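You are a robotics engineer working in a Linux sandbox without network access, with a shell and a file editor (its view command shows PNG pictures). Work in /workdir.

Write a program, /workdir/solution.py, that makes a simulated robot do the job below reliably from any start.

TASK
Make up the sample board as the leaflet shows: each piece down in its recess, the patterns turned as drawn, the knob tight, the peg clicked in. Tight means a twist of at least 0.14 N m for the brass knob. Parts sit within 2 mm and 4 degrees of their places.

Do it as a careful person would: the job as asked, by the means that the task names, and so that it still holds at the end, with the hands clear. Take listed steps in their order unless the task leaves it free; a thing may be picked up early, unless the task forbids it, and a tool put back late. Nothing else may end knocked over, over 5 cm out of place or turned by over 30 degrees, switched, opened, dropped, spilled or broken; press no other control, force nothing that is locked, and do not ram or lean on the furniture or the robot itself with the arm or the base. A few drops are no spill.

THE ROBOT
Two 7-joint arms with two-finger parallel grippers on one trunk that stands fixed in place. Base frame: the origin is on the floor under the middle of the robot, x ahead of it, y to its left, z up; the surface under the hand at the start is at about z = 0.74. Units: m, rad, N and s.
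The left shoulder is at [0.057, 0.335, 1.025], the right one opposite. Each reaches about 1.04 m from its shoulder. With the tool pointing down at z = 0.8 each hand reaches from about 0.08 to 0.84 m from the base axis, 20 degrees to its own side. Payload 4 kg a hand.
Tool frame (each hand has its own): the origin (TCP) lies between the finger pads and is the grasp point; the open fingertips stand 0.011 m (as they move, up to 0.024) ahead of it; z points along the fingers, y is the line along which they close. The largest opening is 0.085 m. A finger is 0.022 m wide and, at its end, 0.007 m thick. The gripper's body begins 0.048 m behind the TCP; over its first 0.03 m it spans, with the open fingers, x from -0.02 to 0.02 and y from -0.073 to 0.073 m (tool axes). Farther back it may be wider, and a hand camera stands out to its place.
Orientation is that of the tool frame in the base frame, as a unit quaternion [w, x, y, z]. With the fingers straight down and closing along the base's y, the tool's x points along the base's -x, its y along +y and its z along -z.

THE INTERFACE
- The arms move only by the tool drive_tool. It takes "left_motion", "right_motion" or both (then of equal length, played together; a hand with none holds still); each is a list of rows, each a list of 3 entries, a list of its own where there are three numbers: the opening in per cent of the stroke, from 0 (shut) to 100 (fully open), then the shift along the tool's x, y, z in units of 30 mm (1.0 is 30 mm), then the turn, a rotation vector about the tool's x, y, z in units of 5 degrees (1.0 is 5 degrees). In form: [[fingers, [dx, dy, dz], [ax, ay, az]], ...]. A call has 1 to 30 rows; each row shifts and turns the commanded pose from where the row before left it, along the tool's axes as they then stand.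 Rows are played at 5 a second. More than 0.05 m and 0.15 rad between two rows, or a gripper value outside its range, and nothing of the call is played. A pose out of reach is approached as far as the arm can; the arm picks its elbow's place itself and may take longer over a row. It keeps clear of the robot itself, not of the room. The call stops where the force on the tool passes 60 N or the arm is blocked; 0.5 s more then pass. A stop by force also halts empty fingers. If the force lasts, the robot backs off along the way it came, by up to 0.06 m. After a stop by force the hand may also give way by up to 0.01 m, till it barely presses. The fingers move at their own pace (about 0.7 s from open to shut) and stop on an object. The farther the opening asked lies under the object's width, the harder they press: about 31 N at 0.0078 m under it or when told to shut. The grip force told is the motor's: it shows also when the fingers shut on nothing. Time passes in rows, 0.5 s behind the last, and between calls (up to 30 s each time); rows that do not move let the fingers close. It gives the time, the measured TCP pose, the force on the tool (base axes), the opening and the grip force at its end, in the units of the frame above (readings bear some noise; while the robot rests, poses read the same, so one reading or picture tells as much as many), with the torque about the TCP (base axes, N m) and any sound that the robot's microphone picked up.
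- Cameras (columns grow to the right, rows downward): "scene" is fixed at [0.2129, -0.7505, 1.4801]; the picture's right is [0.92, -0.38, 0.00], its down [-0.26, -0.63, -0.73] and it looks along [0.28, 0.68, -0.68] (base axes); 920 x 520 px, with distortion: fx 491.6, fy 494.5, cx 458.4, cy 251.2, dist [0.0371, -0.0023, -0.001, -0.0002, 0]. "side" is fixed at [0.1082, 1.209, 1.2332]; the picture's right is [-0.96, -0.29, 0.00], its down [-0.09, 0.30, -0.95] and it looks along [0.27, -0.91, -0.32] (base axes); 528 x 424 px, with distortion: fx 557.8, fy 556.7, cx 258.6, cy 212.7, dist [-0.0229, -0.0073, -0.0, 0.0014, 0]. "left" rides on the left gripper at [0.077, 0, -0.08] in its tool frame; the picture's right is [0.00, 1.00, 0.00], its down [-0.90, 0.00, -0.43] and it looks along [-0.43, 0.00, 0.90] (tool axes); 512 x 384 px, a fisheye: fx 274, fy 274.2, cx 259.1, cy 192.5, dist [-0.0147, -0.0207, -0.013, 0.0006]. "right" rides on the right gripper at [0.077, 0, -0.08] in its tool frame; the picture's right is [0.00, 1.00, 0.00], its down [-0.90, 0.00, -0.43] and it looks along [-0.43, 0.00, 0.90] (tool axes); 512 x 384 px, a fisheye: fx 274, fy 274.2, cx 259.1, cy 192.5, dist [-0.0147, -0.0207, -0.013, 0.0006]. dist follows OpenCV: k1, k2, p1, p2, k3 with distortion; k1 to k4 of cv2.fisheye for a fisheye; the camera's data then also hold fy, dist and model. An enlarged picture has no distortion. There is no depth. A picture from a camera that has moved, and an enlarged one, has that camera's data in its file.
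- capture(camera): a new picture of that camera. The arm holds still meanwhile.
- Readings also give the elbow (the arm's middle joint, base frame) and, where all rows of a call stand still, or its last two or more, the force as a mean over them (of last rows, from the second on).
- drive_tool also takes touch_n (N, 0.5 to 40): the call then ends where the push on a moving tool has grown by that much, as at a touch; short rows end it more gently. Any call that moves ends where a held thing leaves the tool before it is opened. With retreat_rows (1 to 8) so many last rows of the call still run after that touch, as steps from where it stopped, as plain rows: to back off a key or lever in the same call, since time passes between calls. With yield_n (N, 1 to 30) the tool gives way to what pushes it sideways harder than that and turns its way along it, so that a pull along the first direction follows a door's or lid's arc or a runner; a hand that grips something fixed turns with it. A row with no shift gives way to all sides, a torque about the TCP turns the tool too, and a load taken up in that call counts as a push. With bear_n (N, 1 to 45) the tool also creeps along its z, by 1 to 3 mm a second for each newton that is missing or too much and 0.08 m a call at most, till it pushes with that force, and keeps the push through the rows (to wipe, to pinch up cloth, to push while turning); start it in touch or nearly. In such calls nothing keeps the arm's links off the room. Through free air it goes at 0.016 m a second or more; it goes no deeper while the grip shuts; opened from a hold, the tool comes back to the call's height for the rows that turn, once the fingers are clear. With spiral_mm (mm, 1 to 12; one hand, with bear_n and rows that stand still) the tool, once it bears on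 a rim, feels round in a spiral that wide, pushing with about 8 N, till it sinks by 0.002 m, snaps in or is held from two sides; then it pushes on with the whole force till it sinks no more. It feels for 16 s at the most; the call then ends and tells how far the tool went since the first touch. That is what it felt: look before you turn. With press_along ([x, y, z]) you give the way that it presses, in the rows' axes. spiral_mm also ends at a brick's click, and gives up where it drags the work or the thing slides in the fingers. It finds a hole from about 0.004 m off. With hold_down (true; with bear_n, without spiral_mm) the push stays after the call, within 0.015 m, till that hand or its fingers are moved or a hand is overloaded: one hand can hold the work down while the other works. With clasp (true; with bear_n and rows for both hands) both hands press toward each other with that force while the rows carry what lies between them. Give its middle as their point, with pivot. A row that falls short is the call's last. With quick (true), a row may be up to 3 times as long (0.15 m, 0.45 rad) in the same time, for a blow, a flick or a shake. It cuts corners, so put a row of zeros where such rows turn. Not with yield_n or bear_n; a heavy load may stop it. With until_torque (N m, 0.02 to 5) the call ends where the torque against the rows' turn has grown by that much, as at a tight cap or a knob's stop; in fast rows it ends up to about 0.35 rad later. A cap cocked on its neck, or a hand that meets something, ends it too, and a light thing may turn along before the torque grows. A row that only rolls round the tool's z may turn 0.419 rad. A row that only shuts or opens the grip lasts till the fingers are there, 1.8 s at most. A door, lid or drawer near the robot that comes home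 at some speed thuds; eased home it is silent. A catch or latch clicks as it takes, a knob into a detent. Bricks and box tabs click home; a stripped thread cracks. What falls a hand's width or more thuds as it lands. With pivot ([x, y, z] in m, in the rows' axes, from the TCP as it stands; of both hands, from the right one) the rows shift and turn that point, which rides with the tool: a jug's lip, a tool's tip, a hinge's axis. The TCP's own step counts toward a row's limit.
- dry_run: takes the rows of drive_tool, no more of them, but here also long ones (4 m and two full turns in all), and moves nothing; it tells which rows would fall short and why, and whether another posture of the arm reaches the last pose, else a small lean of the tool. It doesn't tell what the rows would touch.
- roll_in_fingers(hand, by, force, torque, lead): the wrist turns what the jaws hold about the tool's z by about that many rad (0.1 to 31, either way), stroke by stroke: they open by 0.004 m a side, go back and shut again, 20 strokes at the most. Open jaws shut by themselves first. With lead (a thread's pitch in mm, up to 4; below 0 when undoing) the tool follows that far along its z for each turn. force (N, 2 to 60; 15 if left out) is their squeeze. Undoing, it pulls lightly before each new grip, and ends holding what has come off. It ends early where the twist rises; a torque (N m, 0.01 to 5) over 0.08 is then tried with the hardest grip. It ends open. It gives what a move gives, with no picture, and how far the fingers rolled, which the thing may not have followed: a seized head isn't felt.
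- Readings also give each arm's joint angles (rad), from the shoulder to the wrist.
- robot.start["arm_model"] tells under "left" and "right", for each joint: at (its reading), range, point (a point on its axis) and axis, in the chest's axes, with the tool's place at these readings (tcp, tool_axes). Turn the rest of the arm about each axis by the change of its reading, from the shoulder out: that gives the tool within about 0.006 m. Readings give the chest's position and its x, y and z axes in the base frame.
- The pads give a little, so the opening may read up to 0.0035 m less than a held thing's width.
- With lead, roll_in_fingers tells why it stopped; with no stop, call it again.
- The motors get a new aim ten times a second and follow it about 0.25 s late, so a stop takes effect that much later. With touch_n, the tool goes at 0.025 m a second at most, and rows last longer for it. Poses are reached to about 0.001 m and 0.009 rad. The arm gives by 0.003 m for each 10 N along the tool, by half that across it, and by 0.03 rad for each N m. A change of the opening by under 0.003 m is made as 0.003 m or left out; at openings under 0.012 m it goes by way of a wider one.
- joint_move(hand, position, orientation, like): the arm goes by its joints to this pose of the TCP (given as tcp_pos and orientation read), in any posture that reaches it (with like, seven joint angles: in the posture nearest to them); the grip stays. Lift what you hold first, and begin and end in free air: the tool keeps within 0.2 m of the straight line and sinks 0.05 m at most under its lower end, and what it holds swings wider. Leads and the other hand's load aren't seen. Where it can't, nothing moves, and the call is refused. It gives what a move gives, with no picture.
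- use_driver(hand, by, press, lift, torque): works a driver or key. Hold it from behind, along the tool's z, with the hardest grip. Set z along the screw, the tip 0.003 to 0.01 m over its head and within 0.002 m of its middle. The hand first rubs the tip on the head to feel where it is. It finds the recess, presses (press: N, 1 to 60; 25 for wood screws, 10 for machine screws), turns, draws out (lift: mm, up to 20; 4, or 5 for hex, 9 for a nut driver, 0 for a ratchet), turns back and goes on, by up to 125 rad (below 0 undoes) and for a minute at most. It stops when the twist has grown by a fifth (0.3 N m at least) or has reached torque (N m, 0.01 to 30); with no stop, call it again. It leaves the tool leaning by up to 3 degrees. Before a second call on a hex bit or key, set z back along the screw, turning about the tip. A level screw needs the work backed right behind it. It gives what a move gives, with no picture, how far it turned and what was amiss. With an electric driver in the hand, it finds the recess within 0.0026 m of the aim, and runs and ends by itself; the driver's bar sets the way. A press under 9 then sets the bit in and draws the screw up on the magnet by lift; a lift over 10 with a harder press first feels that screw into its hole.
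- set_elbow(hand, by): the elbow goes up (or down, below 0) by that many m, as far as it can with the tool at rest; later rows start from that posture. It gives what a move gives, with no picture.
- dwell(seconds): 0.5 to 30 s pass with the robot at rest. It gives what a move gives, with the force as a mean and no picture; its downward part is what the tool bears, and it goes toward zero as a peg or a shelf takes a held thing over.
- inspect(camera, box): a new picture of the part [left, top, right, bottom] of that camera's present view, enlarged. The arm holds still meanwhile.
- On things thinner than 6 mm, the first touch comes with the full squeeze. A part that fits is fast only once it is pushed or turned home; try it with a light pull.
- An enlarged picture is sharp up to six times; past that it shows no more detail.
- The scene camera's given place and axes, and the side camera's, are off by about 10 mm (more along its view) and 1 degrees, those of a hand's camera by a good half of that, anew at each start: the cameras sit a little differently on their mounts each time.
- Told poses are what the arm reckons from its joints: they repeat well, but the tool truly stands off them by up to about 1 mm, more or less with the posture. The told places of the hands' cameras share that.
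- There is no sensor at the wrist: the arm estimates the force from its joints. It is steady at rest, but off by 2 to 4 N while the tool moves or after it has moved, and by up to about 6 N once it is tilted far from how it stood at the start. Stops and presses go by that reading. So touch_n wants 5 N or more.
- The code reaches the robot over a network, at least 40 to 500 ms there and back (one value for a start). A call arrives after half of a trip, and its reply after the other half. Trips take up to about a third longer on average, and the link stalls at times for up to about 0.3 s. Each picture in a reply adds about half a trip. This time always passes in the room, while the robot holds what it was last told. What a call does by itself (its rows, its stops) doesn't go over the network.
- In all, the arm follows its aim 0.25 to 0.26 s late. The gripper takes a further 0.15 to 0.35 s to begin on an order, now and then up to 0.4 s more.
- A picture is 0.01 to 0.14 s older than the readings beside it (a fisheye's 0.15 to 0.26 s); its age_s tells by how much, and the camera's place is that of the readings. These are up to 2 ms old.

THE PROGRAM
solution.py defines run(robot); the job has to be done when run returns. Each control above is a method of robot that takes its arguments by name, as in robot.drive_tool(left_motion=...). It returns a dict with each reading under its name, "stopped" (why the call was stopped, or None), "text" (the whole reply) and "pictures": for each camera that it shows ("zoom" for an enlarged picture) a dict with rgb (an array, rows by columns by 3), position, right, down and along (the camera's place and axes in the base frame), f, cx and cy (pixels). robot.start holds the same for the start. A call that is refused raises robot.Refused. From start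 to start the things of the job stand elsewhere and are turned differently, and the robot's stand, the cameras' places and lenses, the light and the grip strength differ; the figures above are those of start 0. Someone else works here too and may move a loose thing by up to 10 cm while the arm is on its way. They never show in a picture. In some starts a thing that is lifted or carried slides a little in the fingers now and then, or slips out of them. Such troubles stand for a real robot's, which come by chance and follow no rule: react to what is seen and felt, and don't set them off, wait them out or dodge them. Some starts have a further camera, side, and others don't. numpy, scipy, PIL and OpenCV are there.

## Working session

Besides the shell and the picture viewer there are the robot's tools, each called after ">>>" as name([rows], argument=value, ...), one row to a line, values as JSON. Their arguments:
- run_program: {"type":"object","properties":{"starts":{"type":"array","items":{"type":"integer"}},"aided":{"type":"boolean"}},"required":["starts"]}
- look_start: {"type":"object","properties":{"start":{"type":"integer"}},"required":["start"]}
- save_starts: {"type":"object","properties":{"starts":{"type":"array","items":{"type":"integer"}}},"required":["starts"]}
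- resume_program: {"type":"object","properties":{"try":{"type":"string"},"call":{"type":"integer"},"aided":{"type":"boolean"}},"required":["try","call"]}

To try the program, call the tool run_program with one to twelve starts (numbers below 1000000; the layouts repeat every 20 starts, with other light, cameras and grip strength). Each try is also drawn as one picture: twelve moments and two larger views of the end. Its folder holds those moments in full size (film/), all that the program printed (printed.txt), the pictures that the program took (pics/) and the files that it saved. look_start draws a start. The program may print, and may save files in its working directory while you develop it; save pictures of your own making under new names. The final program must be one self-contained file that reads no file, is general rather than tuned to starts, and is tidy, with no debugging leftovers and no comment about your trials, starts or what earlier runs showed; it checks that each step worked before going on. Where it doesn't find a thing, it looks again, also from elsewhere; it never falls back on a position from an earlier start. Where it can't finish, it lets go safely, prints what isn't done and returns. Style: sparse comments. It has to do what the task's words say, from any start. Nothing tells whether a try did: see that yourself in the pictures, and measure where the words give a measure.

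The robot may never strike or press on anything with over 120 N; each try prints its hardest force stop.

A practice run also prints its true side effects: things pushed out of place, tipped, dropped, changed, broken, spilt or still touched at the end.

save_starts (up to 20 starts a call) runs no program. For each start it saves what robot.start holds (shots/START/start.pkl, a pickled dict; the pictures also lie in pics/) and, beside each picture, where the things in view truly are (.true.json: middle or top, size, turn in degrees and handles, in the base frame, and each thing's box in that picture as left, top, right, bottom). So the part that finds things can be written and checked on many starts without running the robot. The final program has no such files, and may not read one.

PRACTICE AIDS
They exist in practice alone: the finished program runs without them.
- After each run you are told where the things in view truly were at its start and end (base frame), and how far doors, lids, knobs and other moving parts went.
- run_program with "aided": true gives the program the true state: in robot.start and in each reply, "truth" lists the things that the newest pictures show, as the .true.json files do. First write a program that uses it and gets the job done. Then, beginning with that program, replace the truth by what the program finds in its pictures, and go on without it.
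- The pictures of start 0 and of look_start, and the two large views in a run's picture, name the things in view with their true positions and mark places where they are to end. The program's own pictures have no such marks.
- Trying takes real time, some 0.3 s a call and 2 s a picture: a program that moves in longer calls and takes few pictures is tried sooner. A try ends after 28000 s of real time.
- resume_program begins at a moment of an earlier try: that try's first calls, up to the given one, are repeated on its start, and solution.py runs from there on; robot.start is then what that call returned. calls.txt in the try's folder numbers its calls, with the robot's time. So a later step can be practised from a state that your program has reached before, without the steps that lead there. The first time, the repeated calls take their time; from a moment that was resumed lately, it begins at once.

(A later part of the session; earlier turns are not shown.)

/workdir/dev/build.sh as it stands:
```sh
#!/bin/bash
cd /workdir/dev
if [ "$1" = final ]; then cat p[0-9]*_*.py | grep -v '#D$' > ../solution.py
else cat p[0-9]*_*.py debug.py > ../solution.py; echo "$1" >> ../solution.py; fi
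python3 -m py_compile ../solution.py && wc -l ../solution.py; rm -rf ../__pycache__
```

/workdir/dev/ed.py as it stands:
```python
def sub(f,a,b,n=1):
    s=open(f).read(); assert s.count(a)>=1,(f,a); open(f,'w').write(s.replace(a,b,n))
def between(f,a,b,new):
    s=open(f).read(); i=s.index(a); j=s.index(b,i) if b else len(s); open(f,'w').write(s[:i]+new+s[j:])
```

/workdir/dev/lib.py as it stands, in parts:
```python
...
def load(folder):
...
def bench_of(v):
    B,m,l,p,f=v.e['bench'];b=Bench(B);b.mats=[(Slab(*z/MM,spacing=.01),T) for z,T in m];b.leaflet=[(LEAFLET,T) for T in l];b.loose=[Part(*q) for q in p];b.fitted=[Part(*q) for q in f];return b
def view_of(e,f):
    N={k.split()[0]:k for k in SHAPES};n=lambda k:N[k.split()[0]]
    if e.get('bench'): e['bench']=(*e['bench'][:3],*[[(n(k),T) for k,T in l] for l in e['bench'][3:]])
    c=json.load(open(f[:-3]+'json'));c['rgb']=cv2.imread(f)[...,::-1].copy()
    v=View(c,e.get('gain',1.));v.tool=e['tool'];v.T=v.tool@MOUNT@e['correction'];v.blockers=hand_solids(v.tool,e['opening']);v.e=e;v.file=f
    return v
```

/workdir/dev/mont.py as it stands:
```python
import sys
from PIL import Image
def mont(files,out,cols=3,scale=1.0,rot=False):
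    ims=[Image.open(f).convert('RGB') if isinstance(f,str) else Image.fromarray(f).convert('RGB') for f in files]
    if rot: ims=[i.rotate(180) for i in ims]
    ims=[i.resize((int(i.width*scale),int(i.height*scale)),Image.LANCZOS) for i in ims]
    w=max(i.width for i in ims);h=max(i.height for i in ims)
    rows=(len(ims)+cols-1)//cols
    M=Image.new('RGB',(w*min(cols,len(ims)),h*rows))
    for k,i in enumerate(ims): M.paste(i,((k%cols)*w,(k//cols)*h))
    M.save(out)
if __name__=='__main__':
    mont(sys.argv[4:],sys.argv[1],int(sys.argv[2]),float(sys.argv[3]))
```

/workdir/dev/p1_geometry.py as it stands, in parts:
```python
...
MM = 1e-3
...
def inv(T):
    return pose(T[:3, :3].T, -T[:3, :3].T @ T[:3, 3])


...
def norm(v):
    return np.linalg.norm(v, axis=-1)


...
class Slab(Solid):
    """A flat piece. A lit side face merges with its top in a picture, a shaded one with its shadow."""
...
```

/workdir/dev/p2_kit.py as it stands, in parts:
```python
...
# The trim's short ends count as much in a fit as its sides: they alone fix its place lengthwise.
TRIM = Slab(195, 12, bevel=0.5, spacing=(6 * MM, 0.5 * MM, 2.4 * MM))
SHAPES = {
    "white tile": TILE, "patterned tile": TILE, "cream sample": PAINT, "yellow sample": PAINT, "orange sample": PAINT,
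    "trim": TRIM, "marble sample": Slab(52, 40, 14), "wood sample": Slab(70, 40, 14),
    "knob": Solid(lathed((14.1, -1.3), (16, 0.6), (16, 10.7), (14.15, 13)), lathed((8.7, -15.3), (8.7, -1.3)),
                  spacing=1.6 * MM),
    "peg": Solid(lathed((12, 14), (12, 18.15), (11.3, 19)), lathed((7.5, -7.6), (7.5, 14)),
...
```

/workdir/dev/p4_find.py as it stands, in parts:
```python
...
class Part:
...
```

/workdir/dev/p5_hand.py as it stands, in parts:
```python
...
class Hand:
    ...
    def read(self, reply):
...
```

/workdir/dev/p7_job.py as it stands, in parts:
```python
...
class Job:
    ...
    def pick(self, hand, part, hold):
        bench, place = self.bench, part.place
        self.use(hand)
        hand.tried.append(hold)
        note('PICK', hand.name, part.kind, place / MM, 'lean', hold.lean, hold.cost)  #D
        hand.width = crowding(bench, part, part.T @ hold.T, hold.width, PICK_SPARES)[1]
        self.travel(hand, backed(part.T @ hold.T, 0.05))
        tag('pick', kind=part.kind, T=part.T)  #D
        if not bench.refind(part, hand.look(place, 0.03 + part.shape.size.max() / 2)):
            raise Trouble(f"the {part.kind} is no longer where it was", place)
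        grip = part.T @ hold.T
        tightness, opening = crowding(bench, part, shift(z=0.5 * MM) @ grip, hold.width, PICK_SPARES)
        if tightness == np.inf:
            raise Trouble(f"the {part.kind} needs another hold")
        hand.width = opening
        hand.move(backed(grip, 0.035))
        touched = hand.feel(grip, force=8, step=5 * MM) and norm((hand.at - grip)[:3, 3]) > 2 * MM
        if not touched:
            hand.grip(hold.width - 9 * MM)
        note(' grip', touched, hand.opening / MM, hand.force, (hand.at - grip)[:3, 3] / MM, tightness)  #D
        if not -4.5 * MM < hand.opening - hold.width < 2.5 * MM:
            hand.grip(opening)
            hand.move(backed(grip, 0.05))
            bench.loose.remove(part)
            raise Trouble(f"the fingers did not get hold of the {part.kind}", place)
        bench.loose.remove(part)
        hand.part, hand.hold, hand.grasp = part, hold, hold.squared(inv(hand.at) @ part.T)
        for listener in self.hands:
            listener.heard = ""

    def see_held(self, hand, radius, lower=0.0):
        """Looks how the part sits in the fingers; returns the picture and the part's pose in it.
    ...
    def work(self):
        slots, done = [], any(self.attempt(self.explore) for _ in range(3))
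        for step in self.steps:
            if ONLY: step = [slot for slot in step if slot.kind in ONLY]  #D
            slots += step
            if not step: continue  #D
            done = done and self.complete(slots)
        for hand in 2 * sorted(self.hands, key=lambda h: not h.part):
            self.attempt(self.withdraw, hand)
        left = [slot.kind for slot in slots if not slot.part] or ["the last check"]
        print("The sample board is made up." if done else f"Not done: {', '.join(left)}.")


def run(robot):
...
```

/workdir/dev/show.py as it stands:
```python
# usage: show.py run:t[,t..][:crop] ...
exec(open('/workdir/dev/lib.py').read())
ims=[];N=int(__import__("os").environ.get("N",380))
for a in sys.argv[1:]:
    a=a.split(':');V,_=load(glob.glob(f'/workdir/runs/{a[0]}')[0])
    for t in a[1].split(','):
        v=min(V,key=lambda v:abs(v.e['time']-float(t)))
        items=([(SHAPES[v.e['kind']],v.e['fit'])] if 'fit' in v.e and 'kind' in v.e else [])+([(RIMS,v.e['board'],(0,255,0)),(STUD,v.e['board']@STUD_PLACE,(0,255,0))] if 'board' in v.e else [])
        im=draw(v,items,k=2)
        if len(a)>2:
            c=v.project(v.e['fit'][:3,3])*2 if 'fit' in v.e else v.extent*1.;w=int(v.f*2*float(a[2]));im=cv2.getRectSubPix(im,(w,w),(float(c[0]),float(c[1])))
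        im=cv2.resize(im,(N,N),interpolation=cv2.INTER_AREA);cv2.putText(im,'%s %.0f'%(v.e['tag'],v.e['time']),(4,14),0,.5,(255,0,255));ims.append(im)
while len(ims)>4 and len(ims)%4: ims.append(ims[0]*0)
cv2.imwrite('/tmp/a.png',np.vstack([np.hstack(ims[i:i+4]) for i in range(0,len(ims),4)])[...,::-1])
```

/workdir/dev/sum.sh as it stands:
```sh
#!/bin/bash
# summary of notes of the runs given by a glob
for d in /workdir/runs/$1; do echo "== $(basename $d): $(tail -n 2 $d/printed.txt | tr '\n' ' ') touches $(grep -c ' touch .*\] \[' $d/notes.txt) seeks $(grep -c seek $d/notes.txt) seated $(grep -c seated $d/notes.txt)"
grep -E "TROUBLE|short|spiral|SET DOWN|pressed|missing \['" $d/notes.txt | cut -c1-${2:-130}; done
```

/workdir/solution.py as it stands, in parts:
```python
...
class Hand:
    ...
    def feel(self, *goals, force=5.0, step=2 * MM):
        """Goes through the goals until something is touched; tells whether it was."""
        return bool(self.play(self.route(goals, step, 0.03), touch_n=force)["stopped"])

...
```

>>> run_program(starts=[131,138,139,136,46], aided=true)

```text
start 131: the program ran to its end; ended at 920 s after 398 calls; force stops 0; side effects: none; picture: runs/025_start131/film.png
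truly, at the start (base frame, m): sample board middle [0.566, -0.062, 0.755], turned -89.0 degrees; white tile middle [0.425, 0.397, 0.752], turned 178.0 degrees; white tile middle [0.441, -0.409, 0.755], turned -112.0 degrees; white tile middle [0.472, 0.128, 0.755], turned -42.0 degrees; white tile middle [0.47, -0.267, 0.755], turned -48.0 degrees; white tile middle [0.469, 0.232, 0.755], turned 68.0 degrees; white tile middle [0.542, -0.291, 0.755], turned -90.0 degrees; white tile middle [0.552, 0.324, 0.755], turned -47.0 degrees; white tile middle [0.427, -0.522, 0.753], turned -63.0 degrees; brass trim middle [0.693, 0.253, 0.755], turned -90.0 degrees; patterned tile middle [0.651, 0.272, 0.755], turned 93.0 degrees; patterned tile middle [0.682, -0.256, 0.755], turned -158.0 degrees; patterned tile middle [0.563, 0.236, 0.755], turned -29.0 degrees; patterned tile middle [0.619, -0.522, 0.752], turned -69.0 degrees; cream paint sample middle [0.617, -0.29, 0.755], turned -90.0 degrees; yellow paint sample middle [0.618, 0.149, 0.755], turned -104.0 degrees
truly, at the end (base frame, m): sample board middle [0.566, -0.062, 0.755], turned -89.0 degrees; white tile middle [0.517, -0.008, 0.76], turned 91.0 degrees; white tile middle [0.519, -0.107, 0.76], turned -89.0 degrees; white tile middle [0.455, -0.008, 0.76], turned -89.0 degrees; white tile middle [0.456, -0.058, 0.76], turned 0.0 degrees; white tile middle [0.517, 0.043, 0.76], turned 91.0 degrees; white tile middle [0.457, -0.108, 0.76], turned -89.0 degrees; white tile middle [0.455, 0.043, 0.76], turned -89.0 degrees; white tile middle [0.517, -0.057, 0.76], turned 1.0 degrees; brass trim middle [0.563, -0.031, 0.76], turned -89.0 degrees; patterned tile middle [0.608, -0.056, 0.76], turned 91.0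 degrees; patterned tile middle [0.609, -0.106, 0.76], turned -180.0 degrees; patterned tile middle [0.607, -0.006, 0.76], turned -89.0 degrees; patterned tile middle [0.607, 0.044, 0.76], turned 1.0 degrees; cream paint sample middle [0.667, 0.036, 0.76], turned -89.0 degrees; yellow paint sample middle [0.669, -0.031, 0.76], turned -89.0 degrees
The sample board is made up.
sim 920 cpu 82

start 138: the program ran to its end; ended at 904 s after 412 calls; force stops 0; side effects: none; picture: runs/025_start138/film.png
truly, at the start (base frame, m): sample board middle [0.488, -0.01, 0.755], turned -90.0 degrees; white tile middle [0.36, 0.404, 0.755], turned 90.0 degrees; white tile middle [0.59, -0.465, 0.752], turned 100.0 degrees; white tile middle [0.327, 0.185, 0.755], turned 107.0 degrees; white tile middle [0.363, -0.468, 0.755], turned -114.0 degrees; white tile middle [0.444, 0.303, 0.755], turned -95.0 degrees; white tile middle [0.397, -0.22, 0.755], turned 119.0 degrees; white tile middle [0.515, 0.217, 0.755], turned 72.0 degrees; white tile middle [0.331, -0.348, 0.755], turned 164.0 degrees; brass trim middle [0.623, 0.257, 0.755], turned -85.0 degrees; patterned tile middle [0.527, 0.4, 0.755], turned -52.0 degrees; patterned tile middle [0.398, -0.313, 0.755], turned -164.0 degrees; patterned tile middle [0.441, 0.187, 0.755], turned -175.0 degrees; patterned tile middle [0.423, -0.386, 0.755], turned -67.0 degrees; cream paint sample middle [0.508, -0.211, 0.755], turned 13.0 degrees; yellow paint sample middle [0.38, 0.305, 0.755], turned -109.0 degrees
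truly, at the end (base frame, m): sample board middle [0.488, -0.01, 0.755], turned -90.0 degrees; white tile middle [0.44, 0.095, 0.76], turned 90.0 degrees; white tile middle [0.378, -0.056, 0.76], turned 180.0 degrees; white tile middle [0.378, 0.045, 0.76], turned 90.0 degrees; white tile middle [0.439, -0.055, 0.76], turned -90.0 degrees; white tile middle [0.44, -0.005, 0.76], turned -90.0 degrees; white tile middle [0.378, -0.005, 0.76], turned 180.0 degrees; white tile middle [0.377, 0.095, 0.76], turned 90.0 degrees; white tile middle [0.439, 0.045, 0.76], turned 180.0 degrees; brass trim middle [0.485, 0.019, 0.76], turned -90.0 degrees; patterned tile middle [0.53, 0.045, 0.76], turned -90.0 degrees; patterned tile middle [0.53, -0.006, 0.76], turned 90.0 degrees; patterned tile middle [0.53, -0.055, 0.76], turned 180.0 degrees; patterned tile middle [0.53, 0.094, 0.76], turned 0.0 degrees; cream paint sample middle [0.591, 0.086, 0.76], turned 90.0 degrees; yellow paint sample middle [0.591, 0.019, 0.76], turned -90.0 degrees
Setback: the fingers did not get hold of the white tile
The sample board is made up.
sim 904 cpu 90

start 139: the program ran to its end; ended at 925 s after 423 calls; force stops 0; side effects: none; picture: runs/025_start139/film.png
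truly, at the start (base frame, m): sample board middle [0.588, -0.01, 0.755], turned -90.0 degrees; white tile middle [0.414, 0.392, 0.752], turned -37.0 degrees; white tile middle [0.447, -0.313, 0.755], turned -115.0 degrees; white tile middle [0.447, 0.243, 0.755], turned -91.0 degrees; white tile middle [0.722, -0.463, 0.752], turned -134.0 degrees; white tile middle [0.706, 0.165, 0.754], turned 89.0 degrees; white tile middle [0.526, -0.212, 0.755], turned 88.0 degrees; white tile middle [0.491, 0.38, 0.755], turned 61.0 degrees; white tile middle [0.547, -0.428, 0.755], turned -69.0 degrees; brass trim middle [0.739, 0.358, 0.754], turned 121.0 degrees; patterned tile middle [0.468, 0.303, 0.755], turned -90.0 degrees; patterned tile middle [0.708, -0.349, 0.755], turned -16.0 degrees; patterned tile middle [0.527, 0.236, 0.755], turned 92.0 degrees; patterned tile middle [0.45, -0.229, 0.755], turned 3.0 degrees; cream paint sample middle [0.418, -0.43, 0.753], turned -13.0 degrees; yellow paint sample middle [0.619, 0.204, 0.755], turned 37.0 degrees
truly, at the end (base frame, m): sample board middle [0.588, -0.01, 0.755], turned -90.0 degrees; white tile middle [0.54, 0.044, 0.76], turned -90.0 degrees; white tile middle [0.54, -0.056, 0.76], turned -90.0 degrees; white tile middle [0.478, 0.045, 0.76], turned -90.0 degrees; white tile middle [0.54, -0.005, 0.76], turned -90.0 degrees; white tile middle [0.54, 0.094, 0.76], turned 0.0 degrees; white tile middle [0.478, -0.055, 0.76], turned 90.0 degrees; white tile middle [0.478, 0.094, 0.76], turned 0.0 degrees; white tile middle [0.478, -0.005, 0.76], turned 0.0 degrees; brass trim middle [0.585, 0.019, 0.76], turned 90.0 degrees; patterned tile middle [0.63, 0.045, 0.76], turned -90.0 degrees; patterned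 tile middle [0.63, 0.095, 0.76], turned 0.0 degrees; patterned tile middle [0.63, -0.005, 0.76], turned 90.0 degrees; patterned tile middle [0.63, -0.055, 0.76], turned -180.0 degrees; cream paint sample middle [0.691, 0.086, 0.76], turned -89.0 degrees; yellow paint sample middle [0.691, 0.02, 0.76], turned 90.0 degrees
Setback: the trim has slid too far in the fingers
Setback: the white tile has slid too far in the fingers
The sample board is made up.
sim 925 cpu 91

start 136: the program ran to its end; ended at 862 s after 388 calls; force stops 0; side effects: none; picture: runs/025_start136/film.png
truly, at the start (base frame, m): sample board middle [0.616, 0.05, 0.755], turned -93.0 degrees; white tile middle [0.483, 0.432, 0.755], turned 79.0 degrees; white tile middle [0.517, -0.297, 0.755], turned 112.0 degrees; white tile middle [0.477, 0.274, 0.754], turned 129.0 degrees; white tile middle [0.503, -0.211, 0.755], turned -85.0 degrees; white tile middle [0.6, 0.388, 0.755], turned 172.0 degrees; white tile middle [0.737, -0.265, 0.755], turned 175.0 degrees; white tile middle [0.591, 0.493, 0.755], turned -154.0 degrees; white tile middle [0.613, -0.401, 0.755], turned 138.0 degrees; brass trim middle [0.754, 0.44, 0.755], turned 160.0 degrees; patterned tile middle [0.519, 0.362, 0.755], turned -88.0 degrees; patterned tile middle [0.464, -0.145, 0.755], turned -21.0 degrees; patterned tile middle [0.597, 0.28, 0.755], turned -88.0 degrees; patterned tile middle [0.643, -0.326, 0.755], turned -76.0 degrees; cream paint sample middle [0.62, -0.166, 0.755], turned 38.0 degrees; yellow paint sample middle [0.658, 0.306, 0.755], turned -86.0 degrees
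truly, at the end (base frame, m): sample board middle [0.616, 0.05, 0.755], turned -93.0 degrees; white tile middle [0.506, 0.06, 0.76], turned -3.0 degrees; white tile middle [0.57, 0.108, 0.76], turned 177.0 degrees; white tile middle [0.573, 0.157, 0.76], turned 86.0 degrees; white tile middle [0.565, 0.008, 0.76], turned -93.0 degrees; white tile middle [0.508, 0.11, 0.76], turned 177.0 degrees; white tile middle [0.567, 0.057, 0.76], turned 177.0 degrees; white tile middle [0.511, 0.16, 0.76], turned 177.0 degrees; white tile middle [0.504, 0.011, 0.76], turned 177.0 degrees; brass trim middle [0.615, 0.079, 0.76], turned 87.0 degrees; patterned tile middle [0.655, 0.003, 0.76], turned 177.0 degrees; patterned tile middle [0.664, 0.152, 0.76], turned -3.0 degrees; patterned tile middle [0.66, 0.102, 0.76], turned -93.0 degrees; patterned tile middle [0.658, 0.053, 0.76], turned 86.0 degrees; cream paint sample middle [0.724, 0.141, 0.76], turned 87.0 degrees; yellow paint sample middle [0.72, 0.073, 0.76], turned -93.0 degrees
Setback: the marble sample has slid too far in the fingers
The sample board is made up.
sim 862 cpu 79

start 46: the program ran to its end; ended at 930 s after 353 calls; force stops 0; side effects: none; picture: runs/025_start46/film.png
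truly, at the start (base frame, m): sample board middle [0.488, 0.023, 0.755], turned -90.0 degrees; white tile middle [0.312, 0.42, 0.752], turned -59.0 degrees; white tile middle [0.347, -0.303, 0.755], turned -88.0 degrees; white tile middle [0.329, 0.228, 0.755], turned -172.0 degrees; white tile middle [0.316, -0.418, 0.755], turned -131.0 degrees; white tile middle [0.443, 0.353, 0.755], turned -90.0 degrees; white tile middle [0.419, -0.216, 0.755], turned -88.0 degrees; white tile middle [0.443, 0.438, 0.755], turned -90.0 degrees; white tile middle [0.491, -0.398, 0.755], turned -36.0 degrees; brass trim middle [0.639, 0.384, 0.753], turned -110.0 degrees; patterned tile middle [0.368, 0.353, 0.755], turned -90.0 degrees; patterned tile middle [0.35, -0.234, 0.755], turned -121.0 degrees; patterned tile middle [0.443, 0.268, 0.755], turned -90.0 degrees; patterned tile middle [0.422, -0.301, 0.755], turned -88.0 degrees; cream paint sample middle [0.494, -0.214, 0.755], turned -88.0 degrees; yellow paint sample middle [0.515, 0.304, 0.755], turned -153.0 degrees
truly, at the end (base frame, m): sample board middle [0.488, 0.023, 0.755], turned -90.0 degrees; white tile middle [0.44, 0.078, 0.76], turned 179.0 degrees; white tile middle [0.378, 0.029, 0.76], turned -90.0 degrees; white tile middle [0.378, 0.128, 0.76], turned 89.0 degrees; white tile middle [0.439, 0.029, 0.76], turned 0.0 degrees; white tile middle [0.44, 0.128, 0.76], turned -90.0 degrees; white tile middle [0.44, -0.021, 0.76], turned -90.0 degrees; white tile middle [0.378, 0.078, 0.76], turned 180.0 degrees; white tile middle [0.378, -0.022, 0.76], turned 0.0 degrees; brass trim middle [0.485, 0.053, 0.76], turned -90.0 degrees; patterned tile middle [0.529, -0.022, 0.76], turned 179.0 degrees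; patterned tile middle [0.531, 0.128, 0.76], turned 0.0 degrees; patterned tile middle [0.53, 0.077, 0.76], turned -90.0 degrees; patterned tile middle [0.53, 0.028, 0.76], turned 89.0 degrees; cream paint sample middle [0.591, 0.12, 0.76], turned -91.0 degrees; yellow paint sample middle [0.591, 0.053, 0.76], turned -90.0 degrees
The sample board is made up.
sim 930 cpu 78
```

```bash
cd /workdir/runs && grep -h probe 025_*/notes.txt | tr '\n' ';'; echo; cd ../dev; ./sum.sh '025_*'; cd ../runs; for d in 025_start139 025_start136 025_start138 024_start136 024_start137; do echo == $d; grep -B5 -A6 TROUBLE $d/notes.txt | cut -c1-130; done
```

```text
  167  probe True -0.20;  173  probe True -0.10;  167  probe True -0.00;  173  probe True -0.20;  159  probe True -0.30;  165  probe True -0.20;  189  probe True 0.20;  195  probe True 0.20;  199  probe True -0.60;  206  probe True -0.20;
== 025_start131: The sample board is made up. sim 920 cpu 82  touches 21 seeks 4 seated 25
  802 SET DOWN peg [655.8 290.8 759. ] 82.00
  841 SET DOWN peg [656.8 330.8 767.7] 0.00
  900  pressed [ 1.2 -1.4  1.3] snap
== 025_start136: The sample board is made up. sim 862 cpu 79  touches 21 seeks 4 seated 27
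  405 SET DOWN orange sample [624.7 402.8 755.3] 0.00
  557 TROUBLE the marble sample has slid too far in the fingers
  557 SET DOWN marble sample [ 529.6 -269.8  756.3] 0.00
  838  pressed [-0.7  0.8 10.4] snap
== 025_start138: The sample board is made up. sim 904 cpu 90  touches 22 seeks 4 seated 25
  199   short left [ 0.  -1.2 -7.3] [ 0.2 -0.1 -0.2] None [-0.3  0.6 -0.5  2.   0.5  0.7 -0.4] [40.3 60.4  0.4  0.6]
  200 TROUBLE the fingers did not get hold of the white tile
  603 SET DOWN knob [ 506.1 -405.2  764.9] 90.00
  636 SET DOWN knob [ 426.5 -412.9  764.2] 0.00
  868   short left [ 0.2  0.2 -6.4] [0. 0. 0.] None [ 0.5  1.3 -1.1  0.5  1.   1.6  1.7] [  71.5  149.3 -191.8    0.1]
  879  pressed [ 0.1 -0.1 11.2] snap
== 025_start139: The sample board is made up. sim 925 cpu 91  touches 24 seeks 4 seated 24
  147 TROUBLE the trim has slid too far in the fingers
  147 SET DOWN trim [738.8 359.4 752.8] 3.92
  328 TROUBLE the white tile has slid too far in the fingers
  328 SET DOWN white tile [614.2 301.3 754.9] 0.00
  821 SET DOWN peg [494.2 300.3 759.2] 82.00
  848 SET DOWN peg [494.2 300.3 767.9] 0.00
  903  pressed [-0.9  0.4 11. ] snap
== 025_start46: The sample board is made up. sim 930 cpu 78  touches 21 seeks 4 seated 23
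  900  pressed [-0.1  0.2 10.8] snap
== 025_start139
  134 PICK left trim [739.  357.8 753.2] lean 0 0.00
  140  refind 0.81 [-0.2  1.7 -0.4] 4.17 3.92
  144  grip False 11.90 [ 0.  -0.6 -0.1] [-0.   0.8 -0.7] 0.00
  147  held 0.91 [-1.6 -0.2 -3.3] [0.  1.3 0.1]
  147  board 0.92 [-0.2 -1.1  0.7] [ 0.5 -0.2 -5.9]
  147 TROUBLE the trim has slid too far in the fingers
  147 SET DOWN trim [738.8 359.4 752.8] 3.92
  151  held 0.79 [ 1.  -0.   2.3] [ 0.  -1.6  0. ]
  155  touch [-0.   1.   0.8]
  158 PICK left trim [738.8 359.4 752.8] lean 0 0.00
  162  refind 0.81 [-0.1 -0.1 -0.2] 3.92 7.21
  167  grip False 11.90 [3.8 0.9 2. ] [0.3 0.3 0. ] 0.00
--
  316 PICK left white tile [705.7 164.3 753. ] lean 0 0.00
  321  refind 0.83 [0.5 1.7 1.3] 20.61 19.45
  326  grip False 44.80 [-0.4  0.4  0.5] [ 0.3 -0.3 -0.1] 0.00
  328  held 0.87 [ 1.9  0.2 -3.5] [-0.  -0.   0.1]
  328  board 0.94 [ 0.9 -0.4  0.3] [ 0.1 -1.  -5.7]
  328 TROUBLE the white tile has slid too far in the fingers
  328 SET DOWN white tile [614.2 301.3 754.9] 0.00
  332  held 0.91 [-1.9 -0.4  2.9] [-0.  -5.1 -0.1]
  335  touch [ 0.5 -0.1  0.5]
  338 PICK left white tile [614.2 301.3 754.9] lean 0 0.00
  341  refind 0.93 [ 0.5  0.  -0.2] 0.00 0.54
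  346  grip False 44.80 [-1.  -2.   0.7] [-0.8 -0.3  0.4] 0.00
== 025_start136
  537 PICK right marble sample [ 770.8 -346.6  753.2] lean -20 2.00
  546  refind 0.73 [0.  2.4 3. ] 14.23 18.36
  552  grip False 40.00 [ 1.1 -1.1  2. ] [0.3 0.5 0.9] 0.00
  557  held 0.69 [ 7.5  0.  -9.6] [ 0.   1.5 -0.1]
  557  board 0.88 [ 1.1  0.5 -0.3] [0.6 0.  4.6]
  557 TROUBLE the marble sample has slid too far in the fingers
  557 SET DOWN marble sample [ 529.6 -269.8  756.3] 0.00
  560  held 0.65 [-6.   0.1  9.6] [-0.  -3.8  0.1]
  564  touch [-0.1  0.3  0.4]
  566 PICK right marble sample [ 529.6 -269.8  756.3] lean 0 0.00
  569  refind 0.85 [-1.5  0.2 -0.1] 0.00 0.19
  575  grip False 40.00 [-0.1  0.   0.2] [ 1.  -0.4  0.9] 0.00
== 025_start138
  186  seated 0.91 [-0.6  0.9 -0.5] -0.36 0.21 True
  186 PICK left white tile [443.  303.2 755.3] lean 0 0.00
  191  refind 0.94 [ 0.6  0.  -0.3] 0.07 0.11
  196  grip False 37.50 [-1.1  0.6 16.3] [0.  0.3 6.6] 0.00
  199   short left [ 0.  -1.2 -7.3] [ 0.2 -0.1 -0.2] None [-0.3  0.6 -0.5  2.   0.5  0.7 -0.4] [40.3 60.4  0.4  0.6]
  200 TROUBLE the fingers did not get hold of the white tile
  210   found white tile [442.9 301.8 754.7] 0.14
  210   found patterned tile [451.1 246.5 755.1] 0.24
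  210 missing []
  218 PICK right white tile [ 590.2 -465.5  751.6] lean 0 0.00
  222  refind 0.90 [0.3 0.2 0.3] 14.29 14.26
  228  grip False 45.30 [2.  0.7 1.1] [-0.2  0.2 -0.3] 0.00
== 024_start136
  471  seated 0.89 [0.2 0.  1. ] 3.85 7.02 True
  479  seated 0.91 [-0.5  0.4 -0.2] -0.02 0.39 True
  483 PICK right patterned tile [ 640.2 -325.8  756.6] lean 0 0.00
  486  refind 0.93 [ 2.5  0.1 -1.6] 0.56 0.54
  492  grip False 36.00 [-1.2  0.6  0.5] [-0.6  0.2  0.4] 0.00
  494 TROUBLE the fingers did not get hold of the patterned tile
  502   found patterned tile [ 562.1 -324.1  754.8] 1.14
  502 missing []
  502 PICK right patterned tile [ 562.1 -324.1  754.8] lean 0 0.00
  506  refind 0.95 [0.5 0.3 0.2] 1.14 0.23
  511  grip False 44.90 [-0.8  0.1  0.4] [ 0.1  0.6 -0.3] 0.00
  516  held 0.94 [ 0.1 -0.2 -0.2] [-0.   1.6 -0. ]
== 024_start137
  240  touch [ 0.1 -0.2  0.9] [-0.   0.   0.1] [ 2.7 -0.4  0.5]
  243  seated 0.95 [ 0.  -0.7  0.3] 0.75 1.04 True
  243 PICK right white tile [ 411.  -349.8  756.3] lean 0 0.00
  248  refind 0.91 [ 0.4  0.4 -0.8] 0.26 0.20
  253  grip False 36.00 [ 1.4 -0.5 -0.8] [-0.8  0.  -1.3] 0.00
  256 TROUBLE the fingers did not get hold of the white tile
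  267   found white tile [ 359.3 -337.6  755.7] 0.63
  267 missing []
  273 PICK left white tile [398.4 251.9 755.5] lean 0 0.00
  276  refind 0.94 [ 0.6  1.4 -0.6] 0.29 0.03
  282  grip False 44.80 [-0.1 -0.1  0.8] [ 0.2 -0.3  0.5] 0.00
  284  held 0.89 [ 0.1 -0.3 -0.1] [-0.  1.  0.]
```

```bash
cd /workdir/dev && export OMP_NUM_THREADS=1 OPENBLAS_NUM_THREADS=1 && awk '$1>=190 && $1<=200' ../runs/025_start138/texts.txt | cut -c1-250; python3 - <<'E'
import glob,re,numpy as np
R=[]
for f in glob.glob('/workdir/runs/02[0145]_*/notes.txt'):
    for l in open(f):
        m=re.search(r'grip (\w+) (\S+) \[(.*?)\] \[(.*?)\]',l)
        if m: R.append((round(np.linalg.norm([float(x) for x in m.group(4).split()]),1),l.strip()))
print(len(R));[print(r) for r in sorted(R)[-8:]]
E
cat > t68.py <<'E'
exec(open('lib.py').read())
class H: pass
for bev in map(float,sys.argv[1:]):
    TRIM=SHAPES['trim']=Slab(195,12,bevel=bev,spacing=(6*MM,.5*MM,2.4*MM));R=[]
    for d,e,f in pickle.load(open('/tmp/trims.pkl','rb')):
        if e['tag']!='hover': continue
        v=view_of(e,f);j=H();j.bench=bench_of(v)
        h=H();h.part=Part('trim',e['T']);h.at=v.tool;g=h.grasp=inv(v.tool)@e['T'];h.look=lambda *a:v
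        N=[];note=lambda *a:N.append(a)
        Job.see_held(j,h,.085);R.append([N[0][1],N[0][2][0],N[0][2][2],N[0][3][1]])
    print(bev,'\n',np.percentile(R,(0,5,50,95,100),axis=0).T)
E
python3 t68.py 0.5 & python3 t68.py 0.25; wait; N=480 python3 show.py '025_start136:546,557,560,578'
```

```text
681
(np.float64(1.8), '614  grip False 32.00 [-0.3 -0.6  1.3] [0.9 1.4 0.6] 0.00')
(np.float64(1.8), '957  grip False 17.60 [-2.  -1.  -0.6] [ 0.8 -0.3  1.6] 0.00')
(np.float64(1.9), '443  grip False 40.00 [-0.1  0.2  2.5] [-1.1 -0.2  1.5] 0.00')
(np.float64(1.9), '555  grip False 17.70 [-0.9  0.1  2.8] [ 1.3 -0.   1.4] 0.00')
(np.float64(1.9), '623  grip False 17.60 [ 0.8 -0.5  4.8] [ 1.3 -0.2  1.4] 0.00')
(np.float64(2.2), '301  grip False 44.80 [0.3 0.8 2.6] [0.7 0.7 2. ] 0.00')
(np.float64(4.7), '135  grip True 27.60 [ 0.4 -0.5  2.5] [0.3 0.2 4.7] 0.00')
(np.float64(6.6), '196  grip False 37.50 [-1.1  0.6 16.3] [0.  0.3 6.6] 0.00')
0.5 
 [[ 0.84  0.87  0.91  0.95  0.96]
 [-1.51 -0.56  0.2   1.22  2.11]
 [-3.14 -2.39 -1.22  0.1   4.87]
 [-4.51 -0.62  0.26  1.11  2.57]]
0.25 
 [[ 0.84  0.86  0.9   0.94  0.95]
 [-0.6  -0.21  0.46  1.48  1.89]
 [-2.77 -1.35 -0.09  1.13  6.27]
 [-5.35 -1.35 -0.56  0.33  1.7 ]]
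```

View /tmp/a.png

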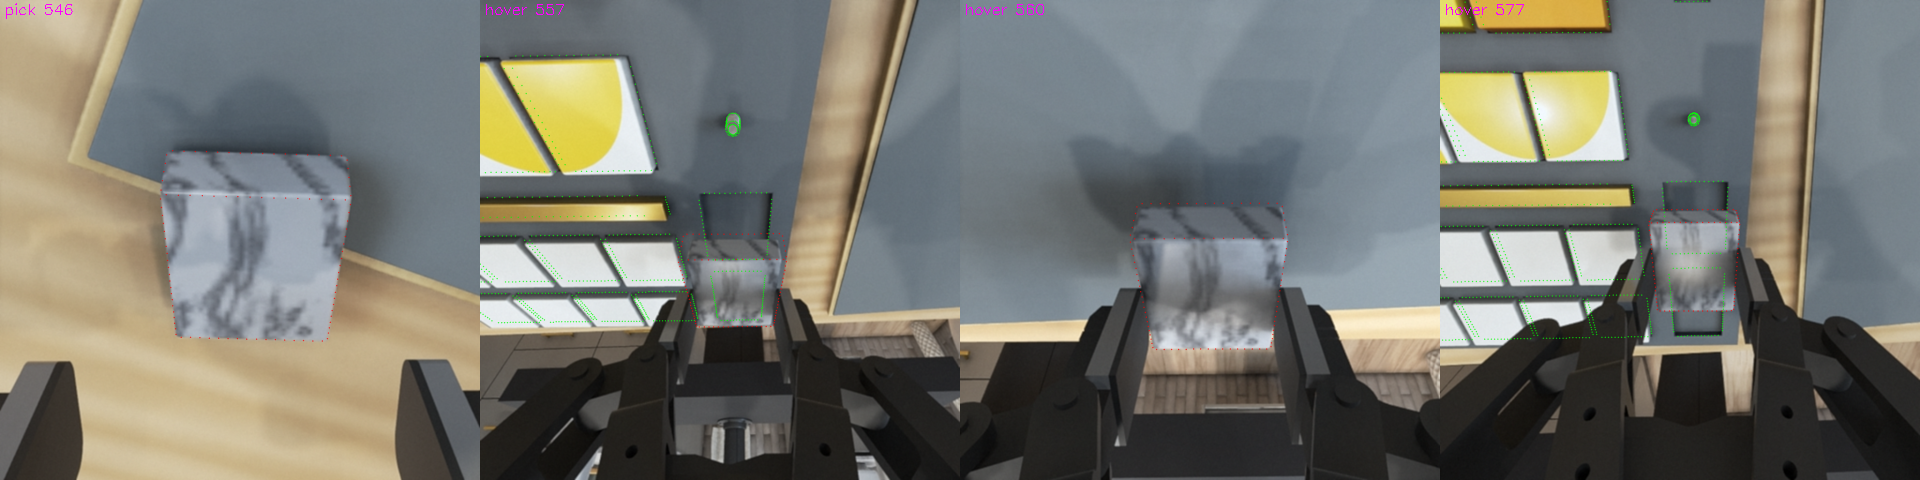

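```bash
cd /workdir/dev && python3 - <<'E'
from ed import *
sub('p2_kit.py', "bevel=0.5, spacing", "bevel=0.4, spacing")
sub('p7_job.py', '''        touched = hand.feel(grip, force=8, step=5 * MM) and norm((hand.at - grip)[:3, 3]) > 2 * MM
        if not touched:
''', '''        touched = hand.feel(grip, force=8, step=5 * MM)
        if norm((hand.at - grip)[:3, 3]) < (2 if touched else 3) * MM:
''')
sub('p7_job.py', '''        left = [slot.kind for slot in slots if not slot.part] or ["the last check"]
        print("The sample board is made up." if done else f"Not done: {', '.join(left)}.")
''', '''        left = [slot.kind for slot in slots if not slot.part]
        left = [f"{left.count(kind)} x {kind}" for kind in dict.fromkeys(left)] or ["the last check"]
        print("The sample board is made up." if done else f"Not done: {', '.join(left)}.")
''')
E
./build.sh final && cd .. && grep -nE "ONLY|STANCE\b|JOBS|note\(|tag\(|keep\(|#D" solution.py; awk 'length>120{print FILENAME": "FNR": "length}' solution.py | wc -l; awk 'length>120{print FNR": "$0}' solution.py; python3 -m pyflakes solution.py 2>&1 | head; python3 - <<'E'
import ast,collections,re
s=open('/workdir/solution.py').read()
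t=ast.parse(s);names=set()
for n in ast.walk(t):
    if isinstance(n,(ast.FunctionDef,ast.ClassDef)): names.add(n.name)
    if isinstance(n,ast.Name) and isinstance(n.ctx,ast.Store): names.add(n.id)
    if isinstance(n,ast.Attribute) and isinstance(n.ctx,ast.Store): names.add(n.attr)
    if isinstance(n,ast.arg): names.add(n.arg)
c=collections.Counter(re.findall(r'\w+',s))
print('used once:',[n for n in names if c[n]<2])
E
```

```text
1767 ../solution.py
18
448:         matches = [match_edges(shape, shift(*off) @ T, v, reach, others) for v, off in zip(views, total[6:].reshape(-1, 3))]
533:         return cv2.warpAffine(np.float32(image), M, (2 * self.half + 1,) * 2, flags=cv2.INTER_LINEAR | cv2.WARP_INVERSE_MAP)
541:         gx, gy = (cv2.Scharr(cv2.GaussianBlur(self.lab, (0, 0), 0.7), -1, a, 1 - a, scale=1 / 32) * valid for a in (1, 0))
573:                 found += [(score[r, c], shape, self.pose_at(yaw, c, r)) for r, c in peaks_of(score, 0.45 if a > 5 * b else 0.3, 11)]
669:         level = [turn(yaw * DEG * Z) @ end for yaw in range(0, 90, 18 if kind == "peg" else 90) for end in (np.eye(4), DOWN)]
710:         under = raster(shift(*T[:3, 3]) @ turn(heading(T[:3, 0]) * Z), *(shape.size[:2] / 2 - 2 * MM), 2 * MM).reshape(-1, 3)
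766:         count, labels, stats, _ = cv2.connectedComponentsWithStats(cv2.morphologyEx(grey, cv2.MORPH_OPEN, np.ones((7, 7))))
791:                   and not any(sheet.hides(apply(inv(S), v.eye), apply(inv(S), [place]))[0] for sheet, S in self.leaflet)]
808:         T, support = fit(self.marks(), self.board, [view], (4, 3, 2, 1.5, 1, 1), (3 * MM, 3 * MM, 1 * MM, 0.004, 0.004, 0.01),
976:         return [[percent, (s[:3, 3] / 0.03).round(6).tolist(), (rotvec(s) / (5 * DEG)).round(6).tolist()] for s in steps]
1043:         reply = self.robot.roll_in_fingers(hand=self.name, by=2 * np.pi * turns, lead=float(np.sign(turns)), torque=torque)
1204:         tools = [(self.bench.board @ seat @ hold.T, slot, seat) for slot in self.slots for seat in slot.seats if hold.final]
1214:                 sunk = off[2, 3] < 3.5 * MM and norm(rotvec(off)) < (5 if part.flat else 15) * DEG and slot.adoptions < 2
1225:                 options += [(cost + more + abs(hand.posture(bench.board @ seat @ hold.T)[2] - roll) / 10, hand, part, hold, slot, seat)
1242:         room = np.min([s.distance(apply(inv(T), spots + 5 * MM * Z)) for s, T in things], axis=0) - norm(part.shape.size[:2]) / 2
1361:         """The board from the next stance that shows it: the camera's told pose, the board's in the camera, a patch of it."""
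1542:             T, found = fit(shape, board @ at, [view], (3, 2, 1.5, 1, 1), (2 * MM, 2 * MM) + (1e-5,) * 4, [(part.shape, held)])
1587:             T, support = best_fit(shape, starts, [view], (3, 2, 1.5), (1.2, 1, 1), (1 * MM, 1 * MM, 0.01, 0.1, 0.1, 0.1))
python3.13: No module named pyflakes
used once: ['__']
```

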